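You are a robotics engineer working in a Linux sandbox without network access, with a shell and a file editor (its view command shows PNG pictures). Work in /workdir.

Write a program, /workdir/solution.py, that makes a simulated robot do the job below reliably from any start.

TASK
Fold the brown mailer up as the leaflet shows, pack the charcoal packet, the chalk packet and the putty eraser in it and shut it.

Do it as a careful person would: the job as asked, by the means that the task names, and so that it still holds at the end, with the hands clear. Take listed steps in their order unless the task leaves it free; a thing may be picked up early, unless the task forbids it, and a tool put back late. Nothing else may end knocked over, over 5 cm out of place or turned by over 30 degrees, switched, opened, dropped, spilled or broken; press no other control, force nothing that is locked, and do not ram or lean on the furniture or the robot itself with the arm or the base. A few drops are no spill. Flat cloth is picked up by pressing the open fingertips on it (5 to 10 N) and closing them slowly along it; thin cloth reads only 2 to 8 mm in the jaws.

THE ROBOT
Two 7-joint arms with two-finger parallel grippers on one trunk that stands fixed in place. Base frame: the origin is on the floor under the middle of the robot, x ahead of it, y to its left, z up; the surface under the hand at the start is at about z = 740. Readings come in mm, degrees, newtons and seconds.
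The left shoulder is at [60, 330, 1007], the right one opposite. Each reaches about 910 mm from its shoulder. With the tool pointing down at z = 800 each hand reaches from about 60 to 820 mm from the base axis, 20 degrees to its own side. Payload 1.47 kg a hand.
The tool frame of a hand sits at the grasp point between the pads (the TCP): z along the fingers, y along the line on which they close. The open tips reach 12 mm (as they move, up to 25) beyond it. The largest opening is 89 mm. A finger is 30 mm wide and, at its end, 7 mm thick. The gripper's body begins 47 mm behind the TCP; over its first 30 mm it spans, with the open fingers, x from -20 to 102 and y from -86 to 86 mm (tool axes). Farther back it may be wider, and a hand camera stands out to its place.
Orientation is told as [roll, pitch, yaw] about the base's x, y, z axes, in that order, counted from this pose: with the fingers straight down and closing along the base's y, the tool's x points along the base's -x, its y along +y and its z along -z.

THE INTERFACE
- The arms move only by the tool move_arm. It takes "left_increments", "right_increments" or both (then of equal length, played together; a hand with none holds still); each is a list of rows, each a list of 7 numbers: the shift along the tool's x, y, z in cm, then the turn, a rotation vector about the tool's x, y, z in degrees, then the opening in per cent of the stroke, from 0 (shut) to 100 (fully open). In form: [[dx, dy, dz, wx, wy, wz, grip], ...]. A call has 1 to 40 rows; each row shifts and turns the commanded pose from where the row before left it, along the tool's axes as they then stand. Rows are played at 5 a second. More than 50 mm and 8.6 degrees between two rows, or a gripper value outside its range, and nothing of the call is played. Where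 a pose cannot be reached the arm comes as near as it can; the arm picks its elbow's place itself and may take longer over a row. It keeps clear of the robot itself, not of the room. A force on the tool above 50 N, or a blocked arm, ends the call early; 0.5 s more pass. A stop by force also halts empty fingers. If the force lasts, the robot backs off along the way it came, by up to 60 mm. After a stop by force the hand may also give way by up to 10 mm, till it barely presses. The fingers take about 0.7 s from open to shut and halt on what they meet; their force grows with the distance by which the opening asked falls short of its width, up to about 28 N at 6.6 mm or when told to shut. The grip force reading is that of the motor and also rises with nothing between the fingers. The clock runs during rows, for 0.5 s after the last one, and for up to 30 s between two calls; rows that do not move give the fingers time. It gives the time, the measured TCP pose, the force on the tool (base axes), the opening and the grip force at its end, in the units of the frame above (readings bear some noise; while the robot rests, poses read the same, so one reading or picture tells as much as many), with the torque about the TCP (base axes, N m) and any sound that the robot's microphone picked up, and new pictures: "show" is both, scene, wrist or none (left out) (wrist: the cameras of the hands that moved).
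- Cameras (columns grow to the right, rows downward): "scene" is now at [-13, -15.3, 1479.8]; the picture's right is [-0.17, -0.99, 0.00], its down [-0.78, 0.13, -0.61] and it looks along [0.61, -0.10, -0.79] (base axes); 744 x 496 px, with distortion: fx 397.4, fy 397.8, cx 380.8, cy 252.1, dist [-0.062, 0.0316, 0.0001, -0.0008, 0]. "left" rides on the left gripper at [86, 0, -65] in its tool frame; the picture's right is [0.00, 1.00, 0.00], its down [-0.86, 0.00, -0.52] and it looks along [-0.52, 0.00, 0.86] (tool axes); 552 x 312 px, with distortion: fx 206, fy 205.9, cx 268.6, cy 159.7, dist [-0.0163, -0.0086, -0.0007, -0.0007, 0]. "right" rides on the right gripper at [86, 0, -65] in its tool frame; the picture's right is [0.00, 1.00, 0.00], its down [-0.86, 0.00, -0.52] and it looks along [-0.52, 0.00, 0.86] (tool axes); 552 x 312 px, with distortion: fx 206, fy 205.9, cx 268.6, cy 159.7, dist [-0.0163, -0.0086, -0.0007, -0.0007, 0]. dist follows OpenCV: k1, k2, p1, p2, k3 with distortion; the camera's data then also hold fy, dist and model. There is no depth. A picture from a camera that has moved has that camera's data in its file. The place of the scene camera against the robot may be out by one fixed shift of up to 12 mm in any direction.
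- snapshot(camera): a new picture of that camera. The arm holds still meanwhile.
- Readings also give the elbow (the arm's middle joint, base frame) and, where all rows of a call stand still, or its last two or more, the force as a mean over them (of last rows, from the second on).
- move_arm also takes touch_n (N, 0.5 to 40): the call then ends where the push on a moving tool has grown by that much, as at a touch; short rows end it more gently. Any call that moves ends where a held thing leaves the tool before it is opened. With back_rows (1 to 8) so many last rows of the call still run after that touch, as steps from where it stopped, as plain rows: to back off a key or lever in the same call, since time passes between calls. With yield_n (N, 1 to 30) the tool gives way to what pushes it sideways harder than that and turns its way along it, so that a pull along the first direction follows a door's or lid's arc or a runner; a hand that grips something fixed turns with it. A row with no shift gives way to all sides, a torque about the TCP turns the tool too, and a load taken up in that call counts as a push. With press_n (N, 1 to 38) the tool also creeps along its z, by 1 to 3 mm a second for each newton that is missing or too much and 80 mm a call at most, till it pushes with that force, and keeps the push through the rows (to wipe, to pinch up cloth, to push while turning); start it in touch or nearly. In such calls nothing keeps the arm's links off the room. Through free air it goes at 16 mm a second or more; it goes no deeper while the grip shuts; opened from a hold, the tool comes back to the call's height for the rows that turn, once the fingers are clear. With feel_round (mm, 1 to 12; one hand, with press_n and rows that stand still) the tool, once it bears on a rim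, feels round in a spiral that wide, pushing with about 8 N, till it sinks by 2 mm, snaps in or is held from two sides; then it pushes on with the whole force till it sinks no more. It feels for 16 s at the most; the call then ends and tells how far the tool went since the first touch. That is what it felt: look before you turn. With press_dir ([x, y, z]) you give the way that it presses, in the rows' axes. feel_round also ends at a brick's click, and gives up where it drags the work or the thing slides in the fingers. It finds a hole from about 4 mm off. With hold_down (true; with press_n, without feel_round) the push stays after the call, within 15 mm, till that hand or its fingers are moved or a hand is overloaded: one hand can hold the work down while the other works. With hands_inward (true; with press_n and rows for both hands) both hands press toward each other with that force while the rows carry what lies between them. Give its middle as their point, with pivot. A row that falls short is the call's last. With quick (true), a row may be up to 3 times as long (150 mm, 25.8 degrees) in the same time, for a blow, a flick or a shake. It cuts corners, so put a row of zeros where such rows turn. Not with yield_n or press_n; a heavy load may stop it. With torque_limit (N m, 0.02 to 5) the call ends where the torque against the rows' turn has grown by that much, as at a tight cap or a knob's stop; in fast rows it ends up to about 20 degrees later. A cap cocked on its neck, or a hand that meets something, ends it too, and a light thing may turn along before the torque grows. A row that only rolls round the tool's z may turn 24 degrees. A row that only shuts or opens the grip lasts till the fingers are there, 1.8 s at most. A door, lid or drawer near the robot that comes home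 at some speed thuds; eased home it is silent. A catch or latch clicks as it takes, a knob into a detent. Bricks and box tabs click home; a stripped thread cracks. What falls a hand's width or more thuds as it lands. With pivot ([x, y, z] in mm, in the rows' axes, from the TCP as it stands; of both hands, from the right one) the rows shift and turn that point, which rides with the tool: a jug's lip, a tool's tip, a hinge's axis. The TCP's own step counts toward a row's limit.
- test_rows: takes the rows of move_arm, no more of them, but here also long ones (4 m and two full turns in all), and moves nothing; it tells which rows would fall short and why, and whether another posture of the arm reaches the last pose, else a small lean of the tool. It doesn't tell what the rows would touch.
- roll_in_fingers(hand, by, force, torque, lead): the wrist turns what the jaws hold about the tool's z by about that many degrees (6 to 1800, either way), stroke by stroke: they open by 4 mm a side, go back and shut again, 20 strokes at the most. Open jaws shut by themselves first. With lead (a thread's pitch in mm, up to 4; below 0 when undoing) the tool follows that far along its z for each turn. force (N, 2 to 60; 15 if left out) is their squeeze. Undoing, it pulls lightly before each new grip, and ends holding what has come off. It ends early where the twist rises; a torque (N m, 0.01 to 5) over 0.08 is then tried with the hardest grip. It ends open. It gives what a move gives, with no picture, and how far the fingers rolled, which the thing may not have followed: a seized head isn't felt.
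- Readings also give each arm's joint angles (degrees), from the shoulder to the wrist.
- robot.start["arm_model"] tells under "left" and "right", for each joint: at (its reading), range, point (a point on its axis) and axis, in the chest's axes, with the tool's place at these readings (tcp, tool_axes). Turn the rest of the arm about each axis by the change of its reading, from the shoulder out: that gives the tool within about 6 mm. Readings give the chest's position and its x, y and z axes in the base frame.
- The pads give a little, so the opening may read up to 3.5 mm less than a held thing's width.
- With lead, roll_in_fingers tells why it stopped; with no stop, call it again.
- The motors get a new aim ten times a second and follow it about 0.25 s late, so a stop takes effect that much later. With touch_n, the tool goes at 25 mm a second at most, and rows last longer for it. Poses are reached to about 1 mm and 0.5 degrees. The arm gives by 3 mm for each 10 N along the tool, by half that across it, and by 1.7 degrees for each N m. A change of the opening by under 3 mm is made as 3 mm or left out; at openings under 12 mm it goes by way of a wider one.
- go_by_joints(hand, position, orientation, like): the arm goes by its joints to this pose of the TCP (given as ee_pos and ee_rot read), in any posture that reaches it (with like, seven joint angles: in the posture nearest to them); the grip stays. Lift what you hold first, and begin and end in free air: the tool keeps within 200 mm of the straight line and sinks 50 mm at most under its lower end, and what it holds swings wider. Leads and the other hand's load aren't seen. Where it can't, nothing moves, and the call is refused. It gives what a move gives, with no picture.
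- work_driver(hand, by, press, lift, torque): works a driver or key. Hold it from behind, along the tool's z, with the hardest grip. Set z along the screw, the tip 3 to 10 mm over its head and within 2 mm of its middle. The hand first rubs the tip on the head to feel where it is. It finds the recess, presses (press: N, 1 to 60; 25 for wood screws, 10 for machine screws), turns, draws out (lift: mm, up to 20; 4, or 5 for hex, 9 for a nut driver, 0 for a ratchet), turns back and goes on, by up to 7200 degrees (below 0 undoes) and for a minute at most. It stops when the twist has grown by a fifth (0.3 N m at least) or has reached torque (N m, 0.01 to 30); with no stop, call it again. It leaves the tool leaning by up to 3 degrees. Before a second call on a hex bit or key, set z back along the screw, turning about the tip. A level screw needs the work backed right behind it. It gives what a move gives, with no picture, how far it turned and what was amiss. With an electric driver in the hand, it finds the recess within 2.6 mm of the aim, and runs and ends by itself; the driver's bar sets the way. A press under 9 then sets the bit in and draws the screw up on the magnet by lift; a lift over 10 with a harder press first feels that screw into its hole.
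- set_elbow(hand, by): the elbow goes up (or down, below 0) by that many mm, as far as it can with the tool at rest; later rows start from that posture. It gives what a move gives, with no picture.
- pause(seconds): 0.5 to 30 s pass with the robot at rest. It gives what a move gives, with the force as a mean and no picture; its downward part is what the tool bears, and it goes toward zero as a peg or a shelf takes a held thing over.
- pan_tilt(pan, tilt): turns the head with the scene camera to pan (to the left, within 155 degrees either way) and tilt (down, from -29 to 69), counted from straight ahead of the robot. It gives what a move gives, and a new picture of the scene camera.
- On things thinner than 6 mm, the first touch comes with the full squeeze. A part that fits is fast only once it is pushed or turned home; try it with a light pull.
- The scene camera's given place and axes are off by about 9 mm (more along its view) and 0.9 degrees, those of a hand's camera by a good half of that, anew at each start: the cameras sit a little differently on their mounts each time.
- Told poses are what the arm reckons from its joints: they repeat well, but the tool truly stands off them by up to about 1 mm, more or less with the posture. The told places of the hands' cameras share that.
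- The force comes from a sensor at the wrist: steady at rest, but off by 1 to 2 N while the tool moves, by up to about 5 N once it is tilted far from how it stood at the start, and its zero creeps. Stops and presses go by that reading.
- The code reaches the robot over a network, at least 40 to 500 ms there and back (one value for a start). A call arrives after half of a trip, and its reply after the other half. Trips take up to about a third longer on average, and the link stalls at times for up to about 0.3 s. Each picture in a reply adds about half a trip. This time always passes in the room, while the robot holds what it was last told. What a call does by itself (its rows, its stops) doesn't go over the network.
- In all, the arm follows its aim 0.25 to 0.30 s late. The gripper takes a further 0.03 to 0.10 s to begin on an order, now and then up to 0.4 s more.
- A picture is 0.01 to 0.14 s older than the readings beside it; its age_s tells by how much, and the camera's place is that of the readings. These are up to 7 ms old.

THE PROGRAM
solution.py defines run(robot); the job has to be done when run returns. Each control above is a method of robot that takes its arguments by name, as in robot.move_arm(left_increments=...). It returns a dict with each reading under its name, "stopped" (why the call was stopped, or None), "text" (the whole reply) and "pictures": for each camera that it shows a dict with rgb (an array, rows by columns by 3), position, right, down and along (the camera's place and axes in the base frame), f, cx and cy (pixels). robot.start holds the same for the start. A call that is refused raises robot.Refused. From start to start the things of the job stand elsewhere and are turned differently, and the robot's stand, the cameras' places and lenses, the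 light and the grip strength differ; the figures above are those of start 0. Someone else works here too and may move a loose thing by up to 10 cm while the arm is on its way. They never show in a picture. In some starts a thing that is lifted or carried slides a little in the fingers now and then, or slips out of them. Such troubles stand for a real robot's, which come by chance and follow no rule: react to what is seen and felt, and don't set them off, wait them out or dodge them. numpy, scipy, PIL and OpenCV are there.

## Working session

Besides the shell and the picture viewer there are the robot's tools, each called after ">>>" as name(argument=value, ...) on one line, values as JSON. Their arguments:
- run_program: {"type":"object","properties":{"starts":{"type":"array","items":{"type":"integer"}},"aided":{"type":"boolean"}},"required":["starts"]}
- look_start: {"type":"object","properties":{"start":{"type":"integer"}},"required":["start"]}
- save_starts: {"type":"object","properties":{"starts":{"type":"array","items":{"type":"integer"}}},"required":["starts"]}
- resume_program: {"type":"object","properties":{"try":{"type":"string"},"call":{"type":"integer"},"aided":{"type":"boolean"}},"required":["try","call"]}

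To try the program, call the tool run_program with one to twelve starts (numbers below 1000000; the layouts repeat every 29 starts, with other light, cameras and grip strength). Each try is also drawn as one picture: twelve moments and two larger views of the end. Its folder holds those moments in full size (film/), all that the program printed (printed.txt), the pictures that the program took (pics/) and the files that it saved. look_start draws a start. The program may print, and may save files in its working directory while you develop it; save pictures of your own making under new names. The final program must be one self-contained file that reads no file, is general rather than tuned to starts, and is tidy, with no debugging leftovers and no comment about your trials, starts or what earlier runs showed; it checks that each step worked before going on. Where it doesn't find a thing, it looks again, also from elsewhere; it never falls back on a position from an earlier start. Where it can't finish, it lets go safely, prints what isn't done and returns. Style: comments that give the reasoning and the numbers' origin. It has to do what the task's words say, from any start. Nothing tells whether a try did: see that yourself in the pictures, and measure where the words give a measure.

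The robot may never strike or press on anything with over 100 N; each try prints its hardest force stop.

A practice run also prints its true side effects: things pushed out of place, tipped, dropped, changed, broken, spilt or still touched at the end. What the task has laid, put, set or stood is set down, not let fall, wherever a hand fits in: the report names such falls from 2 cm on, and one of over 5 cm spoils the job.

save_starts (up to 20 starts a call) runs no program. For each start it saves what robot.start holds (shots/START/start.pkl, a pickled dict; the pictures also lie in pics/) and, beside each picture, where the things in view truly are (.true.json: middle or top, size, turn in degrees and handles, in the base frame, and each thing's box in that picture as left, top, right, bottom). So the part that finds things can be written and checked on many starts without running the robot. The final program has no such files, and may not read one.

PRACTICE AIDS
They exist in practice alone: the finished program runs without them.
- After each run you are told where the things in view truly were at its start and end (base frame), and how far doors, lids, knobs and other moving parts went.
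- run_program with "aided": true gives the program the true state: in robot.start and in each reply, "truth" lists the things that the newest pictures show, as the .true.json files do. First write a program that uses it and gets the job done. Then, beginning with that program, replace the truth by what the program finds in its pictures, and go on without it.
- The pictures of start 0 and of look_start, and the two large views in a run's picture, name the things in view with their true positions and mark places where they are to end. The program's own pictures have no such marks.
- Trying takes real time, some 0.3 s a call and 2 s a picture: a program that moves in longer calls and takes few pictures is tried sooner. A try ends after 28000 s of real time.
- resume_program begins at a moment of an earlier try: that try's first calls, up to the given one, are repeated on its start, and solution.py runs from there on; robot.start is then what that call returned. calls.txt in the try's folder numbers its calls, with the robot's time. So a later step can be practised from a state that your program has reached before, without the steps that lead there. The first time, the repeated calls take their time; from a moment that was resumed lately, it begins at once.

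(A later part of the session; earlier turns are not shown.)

View /workdir/v.png

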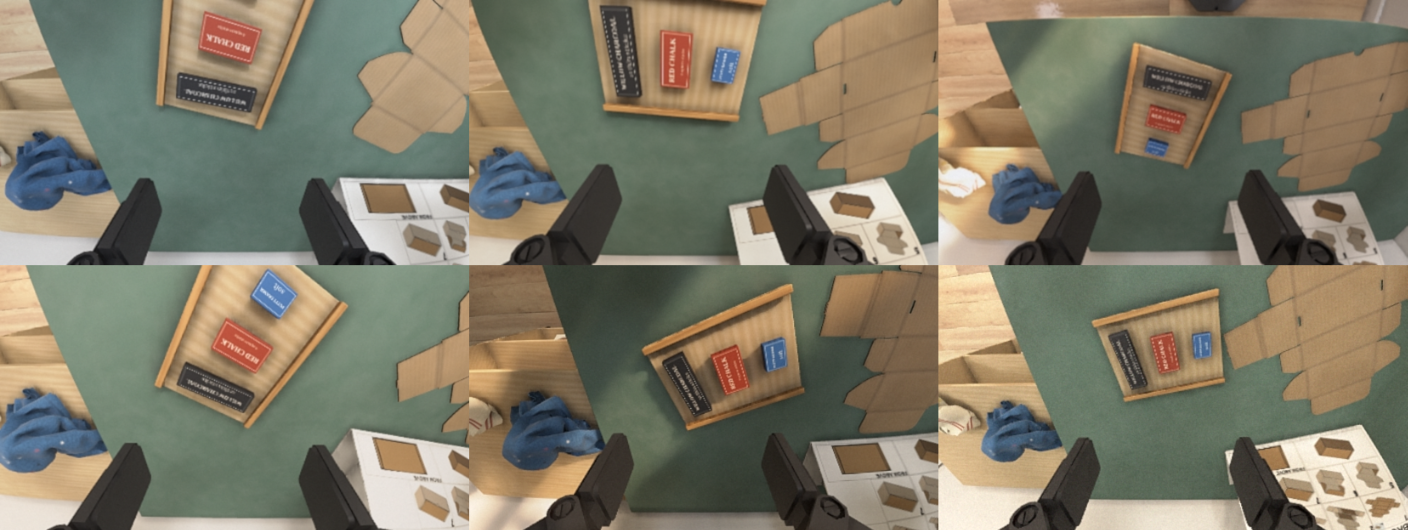

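```bash
cd /workdir && ls && wc -l src/* dev/* && cat src/0_head.py src/1_mailer.py src/2_vision.py
```

```text
b.sh
dev
mk.sh
pics
runs
shots
solution.py
src
start0
tab.py
v.png
   70 src/0_head.py
  113 src/1_mailer.py
  196 src/2_vision.py
  265 src/3_arms.py
  187 src/4_survey.py
  305 src/5_fold.py
   13 dev/geo.py
   66 dev/hook.py
   61 dev/kin.py
   88 dev/lib0.py
   10 dev/load.py
   87 dev/model.py
  206 dev/steps.py
    8 dev/t.py
 1675 total
"""Fold the brown mailer up, pack the three goods in it and shut it.

Lengths are in mm, angles in degrees, forces in N.

Most places are given in the mailer's frame: the origin lies on the table under
the middle of the base panel, u runs to the right, v toward the lid and w up.
Strokes are written for the right hand and the right half of the mailer, and
are mirrored (side = -1) for the left.
"""
import re
from collections import namedtuple

import cv2
import numpy as np
from scipy.spatial.transform import Rotation

RIGHT, LEFT = 1, -1
UP = np.array([0., 0., 1.])


class Trouble(Exception):
    """A step did not work out."""


# ------------------------------------------------------------------ rotations

def skew(a):
    return np.array([[0, -a[2], a[1]], [a[2], 0, -a[0]], [-a[1], a[0], 0]])


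def turn(axis, degrees):
    k = skew(np.divide(axis, np.linalg.norm(axis)))
    a = np.radians(degrees)
    return np.eye(3) + np.sin(a) * k + (1 - np.cos(a)) * k @ k


def rx(degrees):
    return turn((1, 0, 0), degrees)


def ry(degrees):
    return turn((0, 1, 0), degrees)


def rz(degrees):
    return turn((0, 0, 1), degrees)


def rotation_vector(matrix):
    return Rotation.from_matrix(matrix).as_rotvec(degrees=True)


def wrap(degrees, period=360):
    return (degrees + period / 2) % period - period / 2


# The tool's axes at roll = pitch = yaw = 0.
TOOL_DOWN = np.diag([-1., 1., -1.])


def down(camera):
    """The tool pointing down, with its camera toward this azimuth."""
    return rz(camera + 180) @ TOOL_DOWN


def lean(azimuth, degrees, camera):
    """As down(camera), with the gripper's body then tipped toward the azimuth."""
    return turn(rz(azimuth)[:, 1], degrees) @ down(camera)


# ----------------------------------------------------------------- the mailer

CARD = 3.0        # thickness of the card; the creases run in its middle plane
HALF_DEPTH = 51.5  # from the middle of the base to the front and back creases

Panel = namedtuple('Panel', 'parent hinge axis outline')


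def rectangle(u0, u1, v0, v1):
    return [(u0, v0), (u1, v0), (u1, v1), (u0, v1)]


def cut_pattern():
    """The flat blank, measured in hand-camera pictures. Panels that come in
    pairs are named (name, side). A crease's angle is 0 when flat, 90 when folded."""
    panels = {
        'base': Panel(None, None, None, rectangle(-93.2, 93.2, -51.5, 51.5)),
        'front': Panel('base', (0, -51.5), (-1, 0, 0), rectangle(-89.9, 89.9, -124.3, -51.5)),
        'back': Panel('base', (0, 51.5), (1, 0, 0), rectangle(-89.9, 89.9, 51.5, 124.5)),
        'lid': Panel('back', (0, 124.5), (1, 0, 0), rectangle(-82, 82, 124.5, 224)),
        'tuck': Panel('lid', (0, 224), (1, 0, 0),
                      [(-78, 224), (78, 224), (78, 276), (64, 291), (-64, 291), (-78, 276)])}
    ear = [(89.9, 54.8), (138, 54.8), (138, 107), (114, 122.6), (89.9, 122.6)]
    wing = [(82, 128.8), (103, 132.7), (118, 141), (133, 154), (147, 171), (147, 196), (82, 217)]
    for side in (RIGHT, LEFT):
        for name, parent, hinge, outline in (
                ('back ear', 'back', 89.9, ear),
                ('front ear', 'front', 89.9, [(u, -v) for u, v in ear]),
                ('wing', 'lid', 82, wing),
                ('outer', 'base', 93.2, rectangle(93.2, 166.3, -53.2, 53.2)),
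                ('top', ('outer', side), 166.3, rectangle(166.3, 173, -49.7, 49.7)),
                ('inner', ('top', side), 173,
                 [(173, -49.7), (243.6, -46), (243.6, 46), (173, 49.7)])):
            panels[name, side] = Panel(parent, (side * hinge, 0), (0, -side, 0),
                                       [(side * u, v) for u, v in outline])
    return panels


PANELS = cut_pattern()


def panel_frames(angles):
    """For each panel, the turn and shift from the flat blank to where it is folded."""
    frames = {'base': (np.eye(3), np.zeros(3))}
    for name, panel in PANELS.items():
        if panel.parent:
            rot, shift = frames[panel.parent]
            if angles.get(name):
                fold = turn(panel.axis, angles[name])
                hinge = np.array([*panel.hinge, CARD / 2])
                rot, shift = rot @ fold, shift + rot @ (hinge - fold @ hinge)
            frames[name] = rot, shift
    return frames


def on(angles, name, u, v, w=0.):
    """Where the point (u, v, w) of the flat blank gets to with that panel.
    w = 0 is the face that lay on the table, the outside of the box."""
    rot, shift = panel_frames(angles)[name]
    return rot @ (u, v, w) + shift


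class Mailer:
    """What is known of the mailer: its place, its heading and its creases' angles."""

    def __init__(self, origin, yaw, angles=None):
        self.origin, self.yaw = np.array(origin, float), yaw
        self.angles = dict(angles or {})

    def copy(self):
        return Mailer(self.origin, self.yaw, self.angles)

    def to_base(self, points):
        return self.origin + np.asarray(points, float) @ rz(self.yaw).T

    def from_base(self, points):
        return (np.asarray(points, float) - self.origin) @ rz(self.yaw)

    def frames(self):
        """The panels' turns and shifts into the robot's base frame, stacked."""
        rots, shifts = zip(*panel_frames(self.angles).values())
        return rz(self.yaw) @ np.array(rots), self.to_base(shifts)

    def faces(self):
        """The corners of both faces of every panel, in the base frame."""
        return [np.array([(u, v, w) for u, v in panel.outline]) @ rot.T + shift
                for panel, rot, shift in zip(PANELS.values(), *self.frames())
                for w in (0, CARD)]


def edge_samples():
    """Points every 7 mm along the panels' edges: panel number, place, direction."""
    numbers, places, directions = [], [], []
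    for number, panel in enumerate(PANELS.values()):
        corners = np.array([(u, v, 0.) for u, v in panel.outline])
        for a, b in zip(corners, np.roll(corners, -1, 0)):
            length = np.linalg.norm(b - a)
            # Corners are blurred in a picture, so the last 5 mm are left out.
            for along in np.arange(5, length - 4.9, 7):
                numbers.append(number)
                places.append(a + (b - a) * along / length)
                directions.append((b - a) / length)
    return np.array(numbers), np.array(places), np.array(directions)


EDGE_PANEL, EDGE_PLACE, EDGE_DIRECTION = edge_samples()


def edge_points(mailer, which, places):
    rots, shifts = mailer.frames()
    return np.einsum('nij,nj->ni', rots[EDGE_PANEL[which]], places) + shifts[EDGE_PANEL[which]]


# --------------------------------------------------------------------- seeing

def sample(image, points):
    """The image between its pixels, at an array of (column, row)."""
    grid = np.asarray(points, np.float32).reshape(len(points), -1, 2)
    values = cv2.remap(np.asarray(image, np.float32), grid, None, cv2.INTER_LINEAR)
    return values.reshape(np.shape(points)[:-1] + np.shape(image)[2:])


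def fill(shape, polygons):
    mask = np.zeros(shape, np.uint8)
    for polygon in polygons:
        cv2.fillPoly(mask, [np.round(np.clip(polygon, -3e3, 3e3) * 16).astype(np.int32)], 1, shift=4)
    return mask


def disc(radius):
    return cv2.getStructuringElement(cv2.MORPH_ELLIPSE, (2 * radius + 1,) * 2)


class View:
    """One picture, with its pixels sorted into card, table and anything else.

    Colour is judged by log(R/G) and log(B/G), which a shadow leaves alone, and
    counted from the table's green in the same picture, which takes out the
    camera's colour cast. Card then lies near (0.35, -0.15), and whatever is
    white, grey or black near (0.17, 0.11)."""

    def __init__(self, picture, error):
        self.picture = picture
        self.error = error  # of the camera's mount: shift (mm), turn (degrees), in its own axes
        self.axes = np.array([picture['right'], picture['down'], picture['along']], float).T
        self.rgb = cv2.GaussianBlur(np.asarray(picture['rgb'], np.float32), (0, 0), 0.7) + 4
        red, blue = (np.log(self.rgb[..., i] / self.rgb[..., 1]) for i in (0, 2))
        greenness = np.clip(-0.1 - red - blue, 0, 0.2) * (red < 0.05)
        counts, reds, blues = np.histogram2d(red.ravel(), blue.ravel(), 60, [(-.5, .1), (-.4, .2)],
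                                             weights=greenness.ravel())
        i, j = np.unravel_index(cv2.GaussianBlur(counts, (0, 0), 2.5).argmax(), counts.shape)
        self.red, self.blue = red - reds[i:i + 2].mean(), blue - blues[j:j + 2].mean()
        self.table = (np.abs(self.red + 0.02) < 0.12) & (np.abs(self.blue + 0.03) < 0.11)
        self.card = (self.red > 0.24) & (self.red < 0.62) & (self.blue < -0.03)

    def camera(self):
        return (self.picture['position'] + self.axes @ self.error[:3],
                self.axes @ Rotation.from_rotvec(self.error[3:], degrees=True).as_matrix())

    def project(self, points):
        position, axes = self.camera()
        local = (np.asarray(points, float) - position) @ axes
        # Far outside the picture the lens formula would fold back into it.
        x, y = (np.clip(local[..., i] / np.maximum(local[..., 2], 1), -1.6, 1.6) for i in (0, 1))
        p = self.picture
        k1, k2, p1, p2, k3 = p.get('dist', (0,) * 5)
        r2 = x * x + y * y
        radial = 1 + r2 * (k1 + r2 * (k2 + r2 * k3))
        x, y = (x * radial + 2 * p1 * x * y + p2 * (r2 + 2 * x * x),
                y * radial + 2 * p2 * x * y + p1 * (r2 + 2 * y * y))
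        return np.stack([p['f'] * x + p['cx'], p.get('fy', p['f']) * y + p['cy']], -1)

    def silhouette(self, mailer):
        return fill(self.card.shape, [self.project(face) for face in mailer.faces()])

    def cast(self, points, z):
        """Where the camera's rays through the points meet the level z."""
        position, _ = self.camera()
        rays = np.asarray(points, float) - position
        return position + rays * ((z - position[2]) / rays[..., 2:])


class Chart:
    """A level grid to look at pictures from above: rows run along x, columns along y."""

    def __init__(self, middle, half_size, pitch):
        self.corner, self.pitch = np.array(middle[:2]) - half_size, pitch
        x, y = (self.corner[i] + np.arange(0, 2 * half_size[i], pitch) for i in (0, 1))
        self.points = np.stack(np.broadcast_arrays(x[:, None], y[None, :], middle[2]), -1)

    def warp(self, view, image):
        return sample(image, view.project(self.points))

    def cells(self, points):
        return ((np.asarray(points)[..., :2] - self.corner) / self.pitch)[..., ::-1]

    def place(self, cells):
        return self.corner + np.asarray(cells)[..., ::-1] * self.pitch


def search_mailer(view, guess, radius, turns):
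    """The place and heading, to a few mm, at which the mailer's silhouette
    covers most card and is ringed by most table."""
    span = 340  # the blank ends 300 mm from the middle of its base
    whole = Chart(guess.origin, np.full(2, span + radius), 4)
    stamp = Chart(guess.origin, np.full(2, span), 4)
    evidence = whole.warp(view, view.card * 1. - view.table)
    best, best_score = None, -np.inf
    for angle in turns:
        trial = Mailer(guess.origin, guess.yaw + angle, guess.angles)
        inside = fill(stamp.points.shape[:2],
                      [stamp.cells(view.cast(face, guess.origin[2])) for face in trial.faces()])
        pattern = 2. * inside - cv2.dilate(inside, disc(5))
        scores = cv2.matchTemplate(evidence, pattern.astype(np.float32), cv2.TM_CCORR)
        _, score, _, cell = cv2.minMaxLoc(scores)
        if score > best_score:
            trial.origin[:2] = whole.place(cell) + span
            best, best_score = trial, score
    return best


def match_edges(view, mailer, reach):
    """Pair the model's silhouette edges with steps from card to table, up to
    reach pixels away. Gives the samples' numbers, their places on the blank,
    the edges' normals in the picture and how far along these the steps lie."""
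    which = np.arange(len(EDGE_PANEL))
    low, high, ahead = (view.project(edge_points(mailer, which, EDGE_PLACE + extra))
                        for extra in (0, UP * CARD, EDGE_DIRECTION))
    normal = (ahead - low) @ [[0, 1], [-1, 0]]
    normal /= np.linalg.norm(normal, axis=1, keepdims=True) + 1e-9
    mask = view.silhouette(mailer)
    normal[sample(mask, low + 3 * normal) > sample(mask, low - 3 * normal)] *= -1
    # Of the two rims of a cut edge, the outer one makes the silhouette.
    upper = ((high - low) * normal).sum(1) > 0
    pixel = np.where(upper[:, None], high, low)

    def across(image, offsets):
        return sample(image, pixel[:, None] + normal[:, None] * np.array(offsets)[:, None])

    clear = (across(mask, (1.7, 3, 4.5)).max(1) < 0.5) & (across(mask, (-1.5, -3)).min(1) > 0.5)
    offsets = np.arange(-reach - 3, reach + 3.1, 0.5)
    card, table, red = (across(image, offsets) for image in (view.card, view.table, view.red))
    # A step has card 2.5 to 3 px before it, table as far behind it, and passes
    # the colour half way between the two in its middle.
    n = len(offsets) - 12
    half = (red[:, :n] + red[:, 12:]) / 2
    before, after = red[:, 6:n + 6] - half, red[:, 7:n + 7] - half
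    step = ((card[:, :n] + card[:, 1:n + 1] > 1) & (table[:, 11:n + 11] + table[:, 12:] > 1)
            & (before >= 0) & (after < 0))
    found = offsets[6:n + 6] + 0.5 * before / np.maximum(before - after, 1e-6)
    nearest = np.where(step, np.abs(found), np.inf).argmin(1)
    keep = clear & step.any(1)
    distance = (pixel * normal).sum(1) + found[which, nearest]
    places = EDGE_PLACE + upper[:, None] * UP * CARD
    return which[keep], places[keep], normal[keep], distance[keep]


Fit = namedtuple('Fit', 'mailers count spread sigma')


def fit_mailers(sightings, creases=None, errors=(), reaches=(8, 5, 3, 2, 2)):
    """Lay the model's edges onto those in the pictures (Gauss-Newton, with
    outliers weighted down).

    sightings: (mailer, its views) for each place at which it was seen.
    creases: the angles to fit as well, each with how unsure it is.
    errors: camera errors to fit as well (in place), each with how unsure it is.
    Gives the fitted mailers, the number of edge points that agree, their spread
    in pixels, and how unsure the first mailer's x, y, yaw and creases remain."""
    creases = creases or {}
    mailers = [mailer.copy() for mailer, _ in sightings]
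    unknowns = []  # (container, key, uncertainty)
    for mailer in mailers:
        unknowns += [(mailer.origin, 0, 15), (mailer.origin, 1, 15), (vars(mailer), 'yaw', 6)]
        for name, unsure in creases.items():
            mailer.angles.setdefault(name, 0)
            unknowns.append((mailer.angles, name, unsure))
    unknowns += [(error, i, unsure[i // 3]) for error, unsure in errors for i in range(6)]
    prior = np.array([where[key] for where, key, _ in unknowns], float)
    stiffness = np.array([unsure for _, _, unsure in unknowns], float) ** -2

    def misses():
        return np.concatenate([
            (view.project(edge_points(mailer, which, places)) * normal).sum(1) - distance
            for mailer, view, (which, places, normal, distance) in pairs])

    for reach in reaches:
        pairs = [(mailer, view, match_edges(view, mailer, reach))
                 for mailer, (_, views) in zip(mailers, sightings) for view in views]
        miss = misses()
        slopes = np.empty((len(miss), len(unknowns)))
        for i, (where, key, _) in enumerate(unknowns):
            where[key] += 0.05
            slopes[:, i] = (misses() - miss) / 0.05
            where[key] -= 0.05
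        drift = np.array([where[key] for where, key, _ in unknowns]) - prior
        change = np.zeros(len(unknowns))
        for scale in np.geomspace(reach, 0.7, 6):
            # Neighbouring points err alike, so each counts as good to 1 px only.
            weights = 1 / (1 + ((miss + slopes @ change) / scale) ** 2)
            system = slopes.T * weights @ slopes + np.diag(stiffness)
            change = -np.linalg.solve(system, slopes.T @ (weights * miss) + stiffness * drift)
        for (where, key, _), amount in zip(unknowns, change):
            where[key] += amount
    left = np.abs(miss + slopes @ change)
    sigma = dict(zip(['x', 'y', 'yaw', *creases], np.sqrt(np.diag(np.linalg.inv(system)))))
    return Fit(mailers, int((left < 1.2).sum()), np.median(left) if len(left) else np.inf, sigma)
```

```bash
cd /workdir && cat src/3_arms.py
```

```text
# ------------------------------------------------------------------- the arms

Pose = namedtuple('Pose', 'position axes opening')  # of the TCP, in the base frame
WIDE = 88.9  # the largest opening


def tip_reach(opening):
    """How far the fingertips lie beyond the TCP. The fingers swing on links of
    55 mm, which gives the stated 12 mm when open and 25 mm at most."""
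    return np.sqrt(55 ** 2 - (opening / 2 - 9) ** 2) - 29.9


class Chain:
    """One arm's joints (in radians), to choose a posture before a stroke.

    The last joint cannot turn past 175 degrees, and most strokes run close to
    that stop. So the elbow has to be placed for the whole stroke beforehand."""

    def __init__(self, start, name, side):
        model = start['arm_model'][name]
        chest, middle = np.array(start['chest axes']).T, np.array(start['chest position'])
        self.side = side
        self.zero, self.limits = np.radians(model['at']), np.radians(model['range'])
        self.points = np.array(model['point']) @ chest.T + middle
        self.axes = np.array(model['axis']) @ chest.T
        self.axes /= np.linalg.norm(self.axes, axis=1, keepdims=True)
        self.skews = np.array([skew(axis) for axis in self.axes])
        self.tcp, self.tool = chest @ model['tcp'] + middle, chest @ np.array(model['tool_axes']).T

    def forward(self, joints):
        """The tool's place and axes, and each joint's place and axis."""
        change = (joints - self.zero)[:, None, None]
        turns = np.eye(3) + np.sin(change) * self.skews + (1 - np.cos(change)) * self.skews @ self.skews
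        rot, shift, points, axes = np.eye(3), np.zeros(3), np.empty((7, 3)), np.empty((7, 3))
        for i in range(7):
            points[i], axes[i] = rot @ self.points[i] + shift, rot @ self.axes[i]
            rot = rot @ turns[i]
            shift = points[i] - rot @ self.points[i]
        return rot @ self.tcp + shift, rot @ self.tool, points, axes

    def solve(self, pose, joints):
        """The joints for a pose, by the shortest way from those given (or None)."""
        for _ in range(30):
            position, tool, points, axes = self.forward(joints)
            # 300 mm count as one radian.
            miss = np.r_[(pose.position - position) / 300, np.radians(rotation_vector(pose.axes @ tool.T))]
            if np.abs(miss).max() < 2e-3:
                return joints
            slopes = np.vstack([np.cross(axes, position - points).T / 300, axes.T])
            step = slopes.T @ np.linalg.solve(slopes @ slopes.T + 1e-3 * np.eye(6), miss)
            joints = joints + step * min(1, 0.5 / np.abs(step).max())
        return None

    def strain(self, joints):
        """Least with the elbow raised and 45 degrees outward, where it hides nothing
        and meets nothing, the joints far from their stops, and shoulder and wrist bent."""
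        _, _, points, _ = self.forward(joints)
        line = points[4] - points[0]
        line /= np.linalg.norm(line)
        elbow, up = points[3] - points[0], UP - line * line[2]
        swivel = np.degrees(np.arctan2(elbow @ np.cross(line, up) * self.side, elbow @ up))
        room = np.degrees(np.minimum(joints - self.limits[:, 0], self.limits[:, 1] - joints))
        shoulder, wrist = np.degrees(joints[[1, 5]])
        return (((swivel - 45) / 25) ** 2 + (np.maximum(35 - room, 0) ** 2).sum() / 200
                + (max(20 - shoulder, 0) / 20) ** 2 + (max(25 - wrist, 0) / 20) ** 2
                + 100 * (room.min() < 1))

    def postures(self, path, now):
        """Postures for the path's first pose, the easiest for the whole path first."""
        seeds = np.random.default_rng(0).uniform((-110, 15, -120, 50, -120, 30, -175),
                                                 (110, 90, 120, 140, 120, 130, 175), (60, 7))
        found = []
        for seed in np.radians(seeds):
            first = self.solve(path[0], seed)
            if first is None:
                continue
            first = np.radians(wrap(np.degrees(first)))
            if any(np.abs(first - other).max() < 0.15 for _, other in found):
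                continue
            joints, worst = first, self.strain(first)
            for pose in path[1:]:
                joints = self.solve(pose, joints) if worst < 100 else None
                if joints is None:
                    worst += 50
                    break
                worst = max(worst, self.strain(joints))
            found.append((worst + 0.05 * np.abs(first - now).sum(), first))
        found.sort(key=lambda entry: entry[0])
        return [np.degrees(joints) for cost, joints in found if cost < found[0][0] + 12]


class Hand:
    """One hand. It takes places in the mailer's frame, mirrored if it is the left."""

    def __init__(self, cell, side):
        self.cell, self.side = cell, side
        self.name = 'right' if side == RIGHT else 'left'
        self.mirror = np.array([side, 1., 1.])
        self.chain = Chain(cell.robot.start, self.name, side)
        self.aim = self.measured()  # the commanded pose, from which the next rows count

    def reading(self, name):
        return np.array(self.cell.reply[f'{self.name}_{name}'], float)

    def measured(self):
        axes = Rotation.from_euler('xyz', self.reading('ee_rot'), degrees=True).as_matrix()
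        return Pose(self.reading('ee_pos'), axes @ TOOL_DOWN, float(self.reading('grip_width')))

    def sync(self):
        """Count from where the tool is, after it has been pushed off its aim."""
        self.aim = self.measured()._replace(opening=self.aim.opening)

    def pose(self, tip, axes, opening=0., point=(0, 0, 0), frame=None):
        """The pose that brings a point of the fingers (in the tool's axes, from
        the middle between the tips) to the place tip."""
        frame = frame or self.cell.mailer
        flip = np.array([1, self.side, 1])  # keeps the mirrored axes right-handed
        axes = rz(frame.yaw) @ (self.mirror[:, None] * axes * flip)
        lever = np.multiply(point, flip) + (0, 0, tip_reach(opening))
        return Pose(frame.to_base(self.mirror * tip) - axes @ lever, axes, opening)

    def tip(self):
        position, axes, opening = self.measured()
        return self.mirror * self.cell.mailer.from_base(position + axes[:, 2] * tip_reach(opening))

    def force(self):
        return self.mirror * (self.reading('contact_force') @ rz(self.cell.mailer.yaw))

    def shifted(self, shift, pose=None):
        pose = pose or self.aim
        return pose._replace(position=pose.position + rz(self.cell.mailer.yaw) @ (self.mirror * shift))

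    def counts(self, way, step, degrees=8):
        """How many rows each leg of the way needs."""
        return [int(np.ceil(max(1, np.linalg.norm(b.position - a.position) / step - 1e-6,
                                np.linalg.norm(rotation_vector(a.axes.T @ b.axes)) / degrees - 1e-6)))
                for a, b in zip([self.aim, *way], way)]

    def rows(self, way, counts):
        rows = []
        for a, b, count in zip([self.aim, *way], way, counts):
            spin = rotation_vector(a.axes.T @ b.axes) / count
            for i in range(count):
                axes = a.axes @ Rotation.from_rotvec(spin * i, degrees=True).as_matrix()
                opening = a.opening + (b.opening - a.opening) * (i + 1) / count
                rows.append([float(x) for x in (*(b.position - a.position) @ axes / count / 10, *spin,
                                                np.clip(opening / WIDE * 100, 0, 100))])
        return rows

    def go(self, *way, step=30, **options):
        """Straight lines through the poses, at 5 * step mm a second."""
        return self.cell.move({self: way}, step, **options)

    def grip(self, opening):
        """Set the fingers; the two further rows give them time."""
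        self.go(*[self.aim._replace(opening=opening)] * 3)
        return float(self.reading('grip_width'))

    def press(self, newtons):
        """Push straight down and keep pushing. Sideways strain would later drag
        the card along, so the aim gives way to it (the arm yields 0.7 mm per N)."""
        options = dict(press_n=newtons, hold_down=True, press_dir=(-UP @ self.aim.axes).tolist())
        self.go(*[self.aim] * 6, **options)
        for _ in range(2):
            sideways = self.force() * (1, 1, 0)
            if np.linalg.norm(sideways) > 2.5:
                self.go(*[self.shifted(0.7 * sideways)] * 4, **options)

    def release(self):
        """End a push. Under 30 N the aim lies up to 20 mm below the tool, hence the long way up."""
        self.go(self.shifted((0, 0, 35)), step=10)
        self.sync()

    def resting(self, axes, opening):
        """Beside the mailer and above the goods: room to turn the hand any way."""
        mailer = self.cell.mailer
        x, y, z = mailer.origin
        tip = np.array([np.clip(x - 40, 380, 440), y - 250 * self.side, z + 190])
        return Pose(tip - axes[:, 2] * tip_reach(opening), axes, opening)

    def withdraw(self, *shifts):
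        """Leave the card by these shifts from where the hand is, then go to rest."""
        self.sync()
        way = [self.shifted(shift) for shift in shifts]
        if way:
            self.go(*way, step=20)
        self.go(self.resting(self.aim.axes, self.aim.opening), step=45, strict=False)

    def swing(self, pose, path=()):
        """Go to a pose in free air by the joints, in a posture that suits the path after it."""
        if abs(pose.opening - self.aim.opening) > 1:
            self.grip(pose.opening)
        robot = self.cell.robot
        turn_angles = Rotation.from_matrix(pose.axes @ TOOL_DOWN).as_euler('xyz', degrees=True)
        for joints in self.chain.postures([pose, *path], np.radians(self.reading('joint angles')))[:5]:
            try:
                self.cell.call('go_by_joints', hand=self.name, position=pose.position.tolist(),
                               orientation=turn_angles.tolist(), like=joints.tolist())
            except robot.Refused:
                continue
            self.sync()
            if not path or self.gets_through(path):
                return
        raise Trouble(f'the {self.name} arm finds no posture for its next stroke')

    def gets_through(self, path):
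        rows = self.rows(path, [1] * len(path))
        answer = self.cell.robot.test_rows(**{f'{self.name}_increments': rows})
        return 'every row is in reach' in answer['text']

    def prepare(self, *path):
        """Turn the resting hand for a stroke through these poses."""
        self.swing(self.resting(path[0].axes, path[0].opening), path)


class Cell:
    """The robot, its latest readings, and what it knows of its cameras and the mailer."""

    def __init__(self, robot):
        self.robot, self.reply = robot, robot.start
        self.hands = {side: Hand(self, side) for side in (RIGHT, LEFT)}
        self.errors = {camera: np.zeros(6) for camera in ('scene', 'right', 'left')}
        self.mailer = None
        self.room = None
        self.clicks = 0

    def call(self, control, **arguments):
        self.reply = getattr(self.robot, control)(**arguments)
        self.clicks += bool(re.search(r'heard:.*click', self.reply['text']))
        return self.reply

    def wait(self, seconds):
        self.call('pause', seconds=seconds)

    def view(self, camera):
        return View(self.robot.snapshot(camera=camera)['pictures'][camera], self.errors[camera])

    def move(self, ways, step=30, strict=True, **options):
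        """Move one hand, or both in step. Tells whether a touch ended the move."""
        while True:
            counts = np.max([hand.counts(way, step) for hand, way in ways.items()], axis=0)
            rows = {hand: hand.rows(way, counts) for hand, way in ways.items()}
            for first in range(0, counts.sum(), 40):  # a call takes 40 rows
                reply = self.call('move_arm', **options, **{
                    f'{hand.name}_increments': rows[hand][first:first + 40] for hand in ways})
                stop, short = reply['stopped'] or '', 'out of reach' in reply['text']
                if stop or short:
                    break
            row = re.search(r'stopped in row (\d+)', reply['text'])
            done = min(first + (int(row[1]) if row else 40), counts.sum())
            for hand, way in ways.items():
                hand.aim = way[-1]._replace(opening=rows[hand][done - 1][6] / 100 * WIDE)
                if stop or short or 'press_n' in options:
                    hand.sync()
            if 'left the tool' not in stop:
                break
            # Card that springs off a finger ends a call as a lost thing does: go on.
            leg = np.searchsorted(np.cumsum(counts), done)
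            ways = {hand: way[leg:] for hand, way in ways.items()}
        touched = 'as was asked' in stop
        if strict and (short or stop and not touched):
            raise Trouble(stop or 'a pose was out of reach')
        return touched
```

```bash
cd /workdir && cat src/4_survey.py
```

```text
# ---------------------------------------------- finding and placing the mailer

TABLE = 740.  # the stated height of the table; a touch refines it
# How far a camera may sit off its stated place (mm) and axes (degrees), as stated.
UNSURE = {'scene': (12, 0.7), 'right': (4, 0.5), 'left': (4, 0.5)}


def mismatch(view, mailer):
    """The share of the mailer's silhouette in which the picture shows table.
    A hand in the way does not count, as it is not green."""
    inside = cv2.erode(view.silhouette(mailer), disc(2)) > 0
    return view.table[inside].mean() if inside.any() else 0.


def agrees(fit, views):
    return fit.count >= 40 and fit.spread < 0.6 and mismatch(views[0], fit.mailers[0]) < 0.04


def look(cell, creases=None, cameras=('scene', 'right', 'left')):
    """Bring the mailer's place up to date, and these creases (name: how unsure)."""
    for attempt in range(3):
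        views = [cell.view(camera) for camera in cameras]
        fit = fit_mailers([(cell.mailer, views)], creases)
        if not agrees(fit, views):
            # Somebody may have moved it, by up to 10 cm.
            guess = search_mailer(views[0], cell.mailer, 140, np.arange(-45, 46, 3))
            fit = fit_mailers([(guess, views)], creases)
        if agrees(fit, views):
            cell.mailer = fit.mailers[0]
            return fit
    raise Trouble('the mailer is not where or as it should be')


def find_blank(cell):
    """Search the table for the flat blank; turn the head further if it is not there."""
    for pan in (5, 30, -20):
        cell.call('pan_tilt', pan=pan, tilt=58)
        view = cell.view('scene')
        anywhere = Mailer((*(rz(pan) @ (430, 100, 0))[:2], TABLE), 0)
        guess = search_mailer(view, anywhere, 400, np.arange(0, 360, 4))
        view.error[:] = 0
        fit = fit_mailers([(guess, [view])], errors=[(view.error, UNSURE['scene'])])
        if agrees(fit, [view]):
            cell.mailer = fit.mailers[0]
            cell.mailer.yaw = wrap(cell.mailer.yaw)
            return view
    raise Trouble('no flat mailer in sight')


def calibrate(cell):
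    """Learn how the three cameras really sit, with the blank as the target: a
    hand camera's error turns with the hand, the blank does not. Gives the scene views."""
    x, y, z = cell.mailer.origin
    frame = Mailer((np.clip(x, 380, 470), np.clip(y, 60, 220), z), -90)
    views, scenes = [], []
    for tip, camera in (((135, 50, 150), 90), ((135, -30, 130), -90), ((190, -20, 190), 0)):
        for hand in cell.hands.values():
            hand.swing(hand.pose(tip, down(camera), WIDE, frame=frame))
        views += [cell.view(hand.name) for hand in cell.hands.values()]
        scenes.append(cell.view('scene'))
    for error in cell.errors.values():
        error[:] = 0
    # Until then the scene camera may be 35 mm out, so the hands' cameras go first.
    guess = search_mailer(views[-1], cell.mailer, 140, np.arange(-45, 46, 3))
    errors = [(cell.errors[camera], unsure) for camera, unsure in UNSURE.items()]
    guess = fit_mailers([(guess, views)], errors=errors[1:], reaches=(14, 10, 6, 3)).mailers[0]
    fit = fit_mailers([(guess, views + scenes)], errors=errors, reaches=(14, 10, 6, 3, 2, 2))
    cell.mailer = fit.mailers[0]
    if fit.spread > 0.5 or max(mismatch(view, cell.mailer) for view in views + scenes) > 0.04:
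        raise Trouble('the pictures of the blank do not agree')
    return scenes


class Room:
    """How far each place on the table is from its edge and from the things on it."""

    def __init__(self, views, mailer):
        self.chart = Chart((550, 150, mailer.origin[2]), np.array([450, 750]), 4)
        # Free is what any picture shows as table or blank; the arms moved in between.
        free = np.any([self.chart.warp(view, view.table | (view.silhouette(mailer) > 0)) > 0.5
                       for view in views], axis=0).astype(np.uint8)
        free = cv2.morphologyEx(free, cv2.MORPH_CLOSE, disc(2))
        green = np.any([self.chart.warp(view, view.table) > 0.5 for view in views], axis=0)
        green = cv2.morphologyEx(green.astype(np.uint8), cv2.MORPH_OPEN, disc(4))
        _, labels, stats, _ = cv2.connectedComponentsWithStats(green)
        top = (labels > 0) & (stats[labels, cv2.CC_STAT_AREA] > stats[1:, cv2.CC_STAT_AREA].max() / 5)
        top = fill(free.shape, [cv2.convexHull(cv2.findNonZero(top.astype(np.uint8)))[:, 0]])
        things = cv2.morphologyEx(cv2.erode(top, disc(3)) & (1 - free), cv2.MORPH_OPEN, disc(3))
        self.from_edge, self.from_things = (self.depth(mask) for mask in (top, 1 - things))

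    def depth(self, mask):
        inside, outside = (cv2.distanceTransform(m, cv2.DIST_L2, 5) for m in (mask, 1 - mask))
        return (inside - outside) * self.chart.pitch

    def least(self, distances, places, points):
        """For each place (x, y, yaw) of the mailer, the least distance at these points of it."""
        angles = np.radians(places[:, 2:])
        spots = places[:, :1] + 1j * places[:, 1:2] + np.exp(1j * angles) * (np.array(points) @ (1, 1j))
        columns, rows = np.round(self.chart.cells(np.stack([spots.real, spots.imag], -1))).astype(int).T
        return distances[rows.clip(0, len(distances) - 1), columns.clip(0, distances.shape[1] - 1)].min(0)

    def best_place(self, wish, on_table, clear):
        """The place nearest the wish (x, y) that has the points on_table on the table,
        and the points clear 15 mm from other things. A missing mm weighs 10 of distance."""
        places = np.stack(np.meshgrid(np.arange(300, 560, 5.), np.arange(0, 340, 5.),
                                      np.arange(-110, -69, 5.)), -1).reshape(-1, 3)
        cost = (np.linalg.norm((places - (*wish, -90)) * (3, 1, 8), axis=1)
                + 10 * np.maximum(8 - self.least(self.from_edge, places, on_table), 0)
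                + 10 * np.maximum(15 - self.least(self.from_things, places, clear), 0))
        return places[cost.argmin()]

    def route(self, start, end, outline):
        """Places from start to end, by the one detour that best keeps the outline off other things."""
        detours = np.stack(np.meshgrid(np.arange(-80, 81, 20.), np.arange(-80, 81, 20.),
                                       np.array([-0.4, 0, 0.4]) * (end - start)[2]), -1).reshape(-1, 3)
        share = np.linspace(0, 1, 9)[1:, None]
        routes = start + share * (end - start) + (1 - np.abs(2 * share - 1)) * detours[:, None]
        gaps = self.least(self.from_things, routes.reshape(-1, 3), outline).reshape(len(routes), -1)
        cost = np.linalg.norm(detours, axis=1) + 5 * np.maximum(12 - gaps, 0).sum(1)
        return routes[cost.argmin()]


def outline_of(mailer):
    """The rim of the panels that lie flat, as points (u, v)."""
    points = mailer.from_base(edge_points(mailer, slice(None), EDGE_PLACE))
    return points[points[:, 2] < 25, :2][::3]


def slide(cell, target, spot, creases=None):
    """Drag the mailer to the target (x, y, yaw) under two fingertips, pressed on
    its side flaps at u = +-spot: they grip the card better than the table does."""
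    hands = cell.hands.values()
    # Close to the robot, an upright hand would fold its arm too tightly.
    axes = lean(90, np.interp(min(cell.mailer.origin[0], target[0]), (300, 420), (18, 0)), 180)

    def here():
        return np.array([*cell.mailer.origin[:2], cell.mailer.yaw])

    def over(hand, w, place=None):
        x, y, yaw = here() if place is None else place
        return hand.pose((spot, 0, w), axes, frame=Mailer((x, y, cell.mailer.origin[2]), yaw))

    def arrived():
        return np.linalg.norm((here() - target) * (1, 1, 3)) < 10

    if arrived():
        return
    for hand in hands:
        hand.prepare(over(hand, 110), over(hand, CARD), over(hand, CARD, target), over(hand, 110, target))
    cell.move({hand: [over(hand, 110), over(hand, 50)] for hand in hands})
    look(cell, creases)
    for attempt in range(4):
        route = cell.room.route(here(), target, outline_of(cell.mailer))
        cell.move({hand: [over(hand, 50), over(hand, CARD + 3)] for hand in hands}, 10)
        cell.move({hand: [hand.aim] * 6 for hand in hands}, press_n=8)
        cell.move({hand: [over(hand, hand.tip()[2], place) for place in route] for hand in hands},
                  8, press_n=8)
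        cell.mailer.origin[:2], cell.mailer.yaw = target[:2], target[2]
        cell.move({hand: [over(hand, 50)] for hand in hands}, 10)
        look(cell, creases)
        for hand in hands:
            hand.sync()
        if arrived():
            break
    for hand in hands:
        hand.withdraw((0, 0, 60))


def survey(cell):
    """Clear the view, find the blank, calibrate on it and lay it square to the robot."""
    for hand in cell.hands.values():
        hand.swing(Pose(np.array([380., 60 - 480 * hand.side, TABLE + 260]), down(0), WIDE))
    for attempt in range(3):
        try:
            scenes = [find_blank(cell), *calibrate(cell)]
            break
        except Trouble:
            if attempt == 2:
                raise
    cell.room = Room(scenes, cell.mailer)
    outline = outline_of(cell.mailer)
    # A fingertip has to stand before the front wall, and a hand has to pass behind the tuck.
    target = cell.room.best_place((450, 120), [*outline, (30, -142)],
                                  [*outline, *((u, 305) for u in range(-200, 81, 40))])
    slide(cell, target, 130)
```

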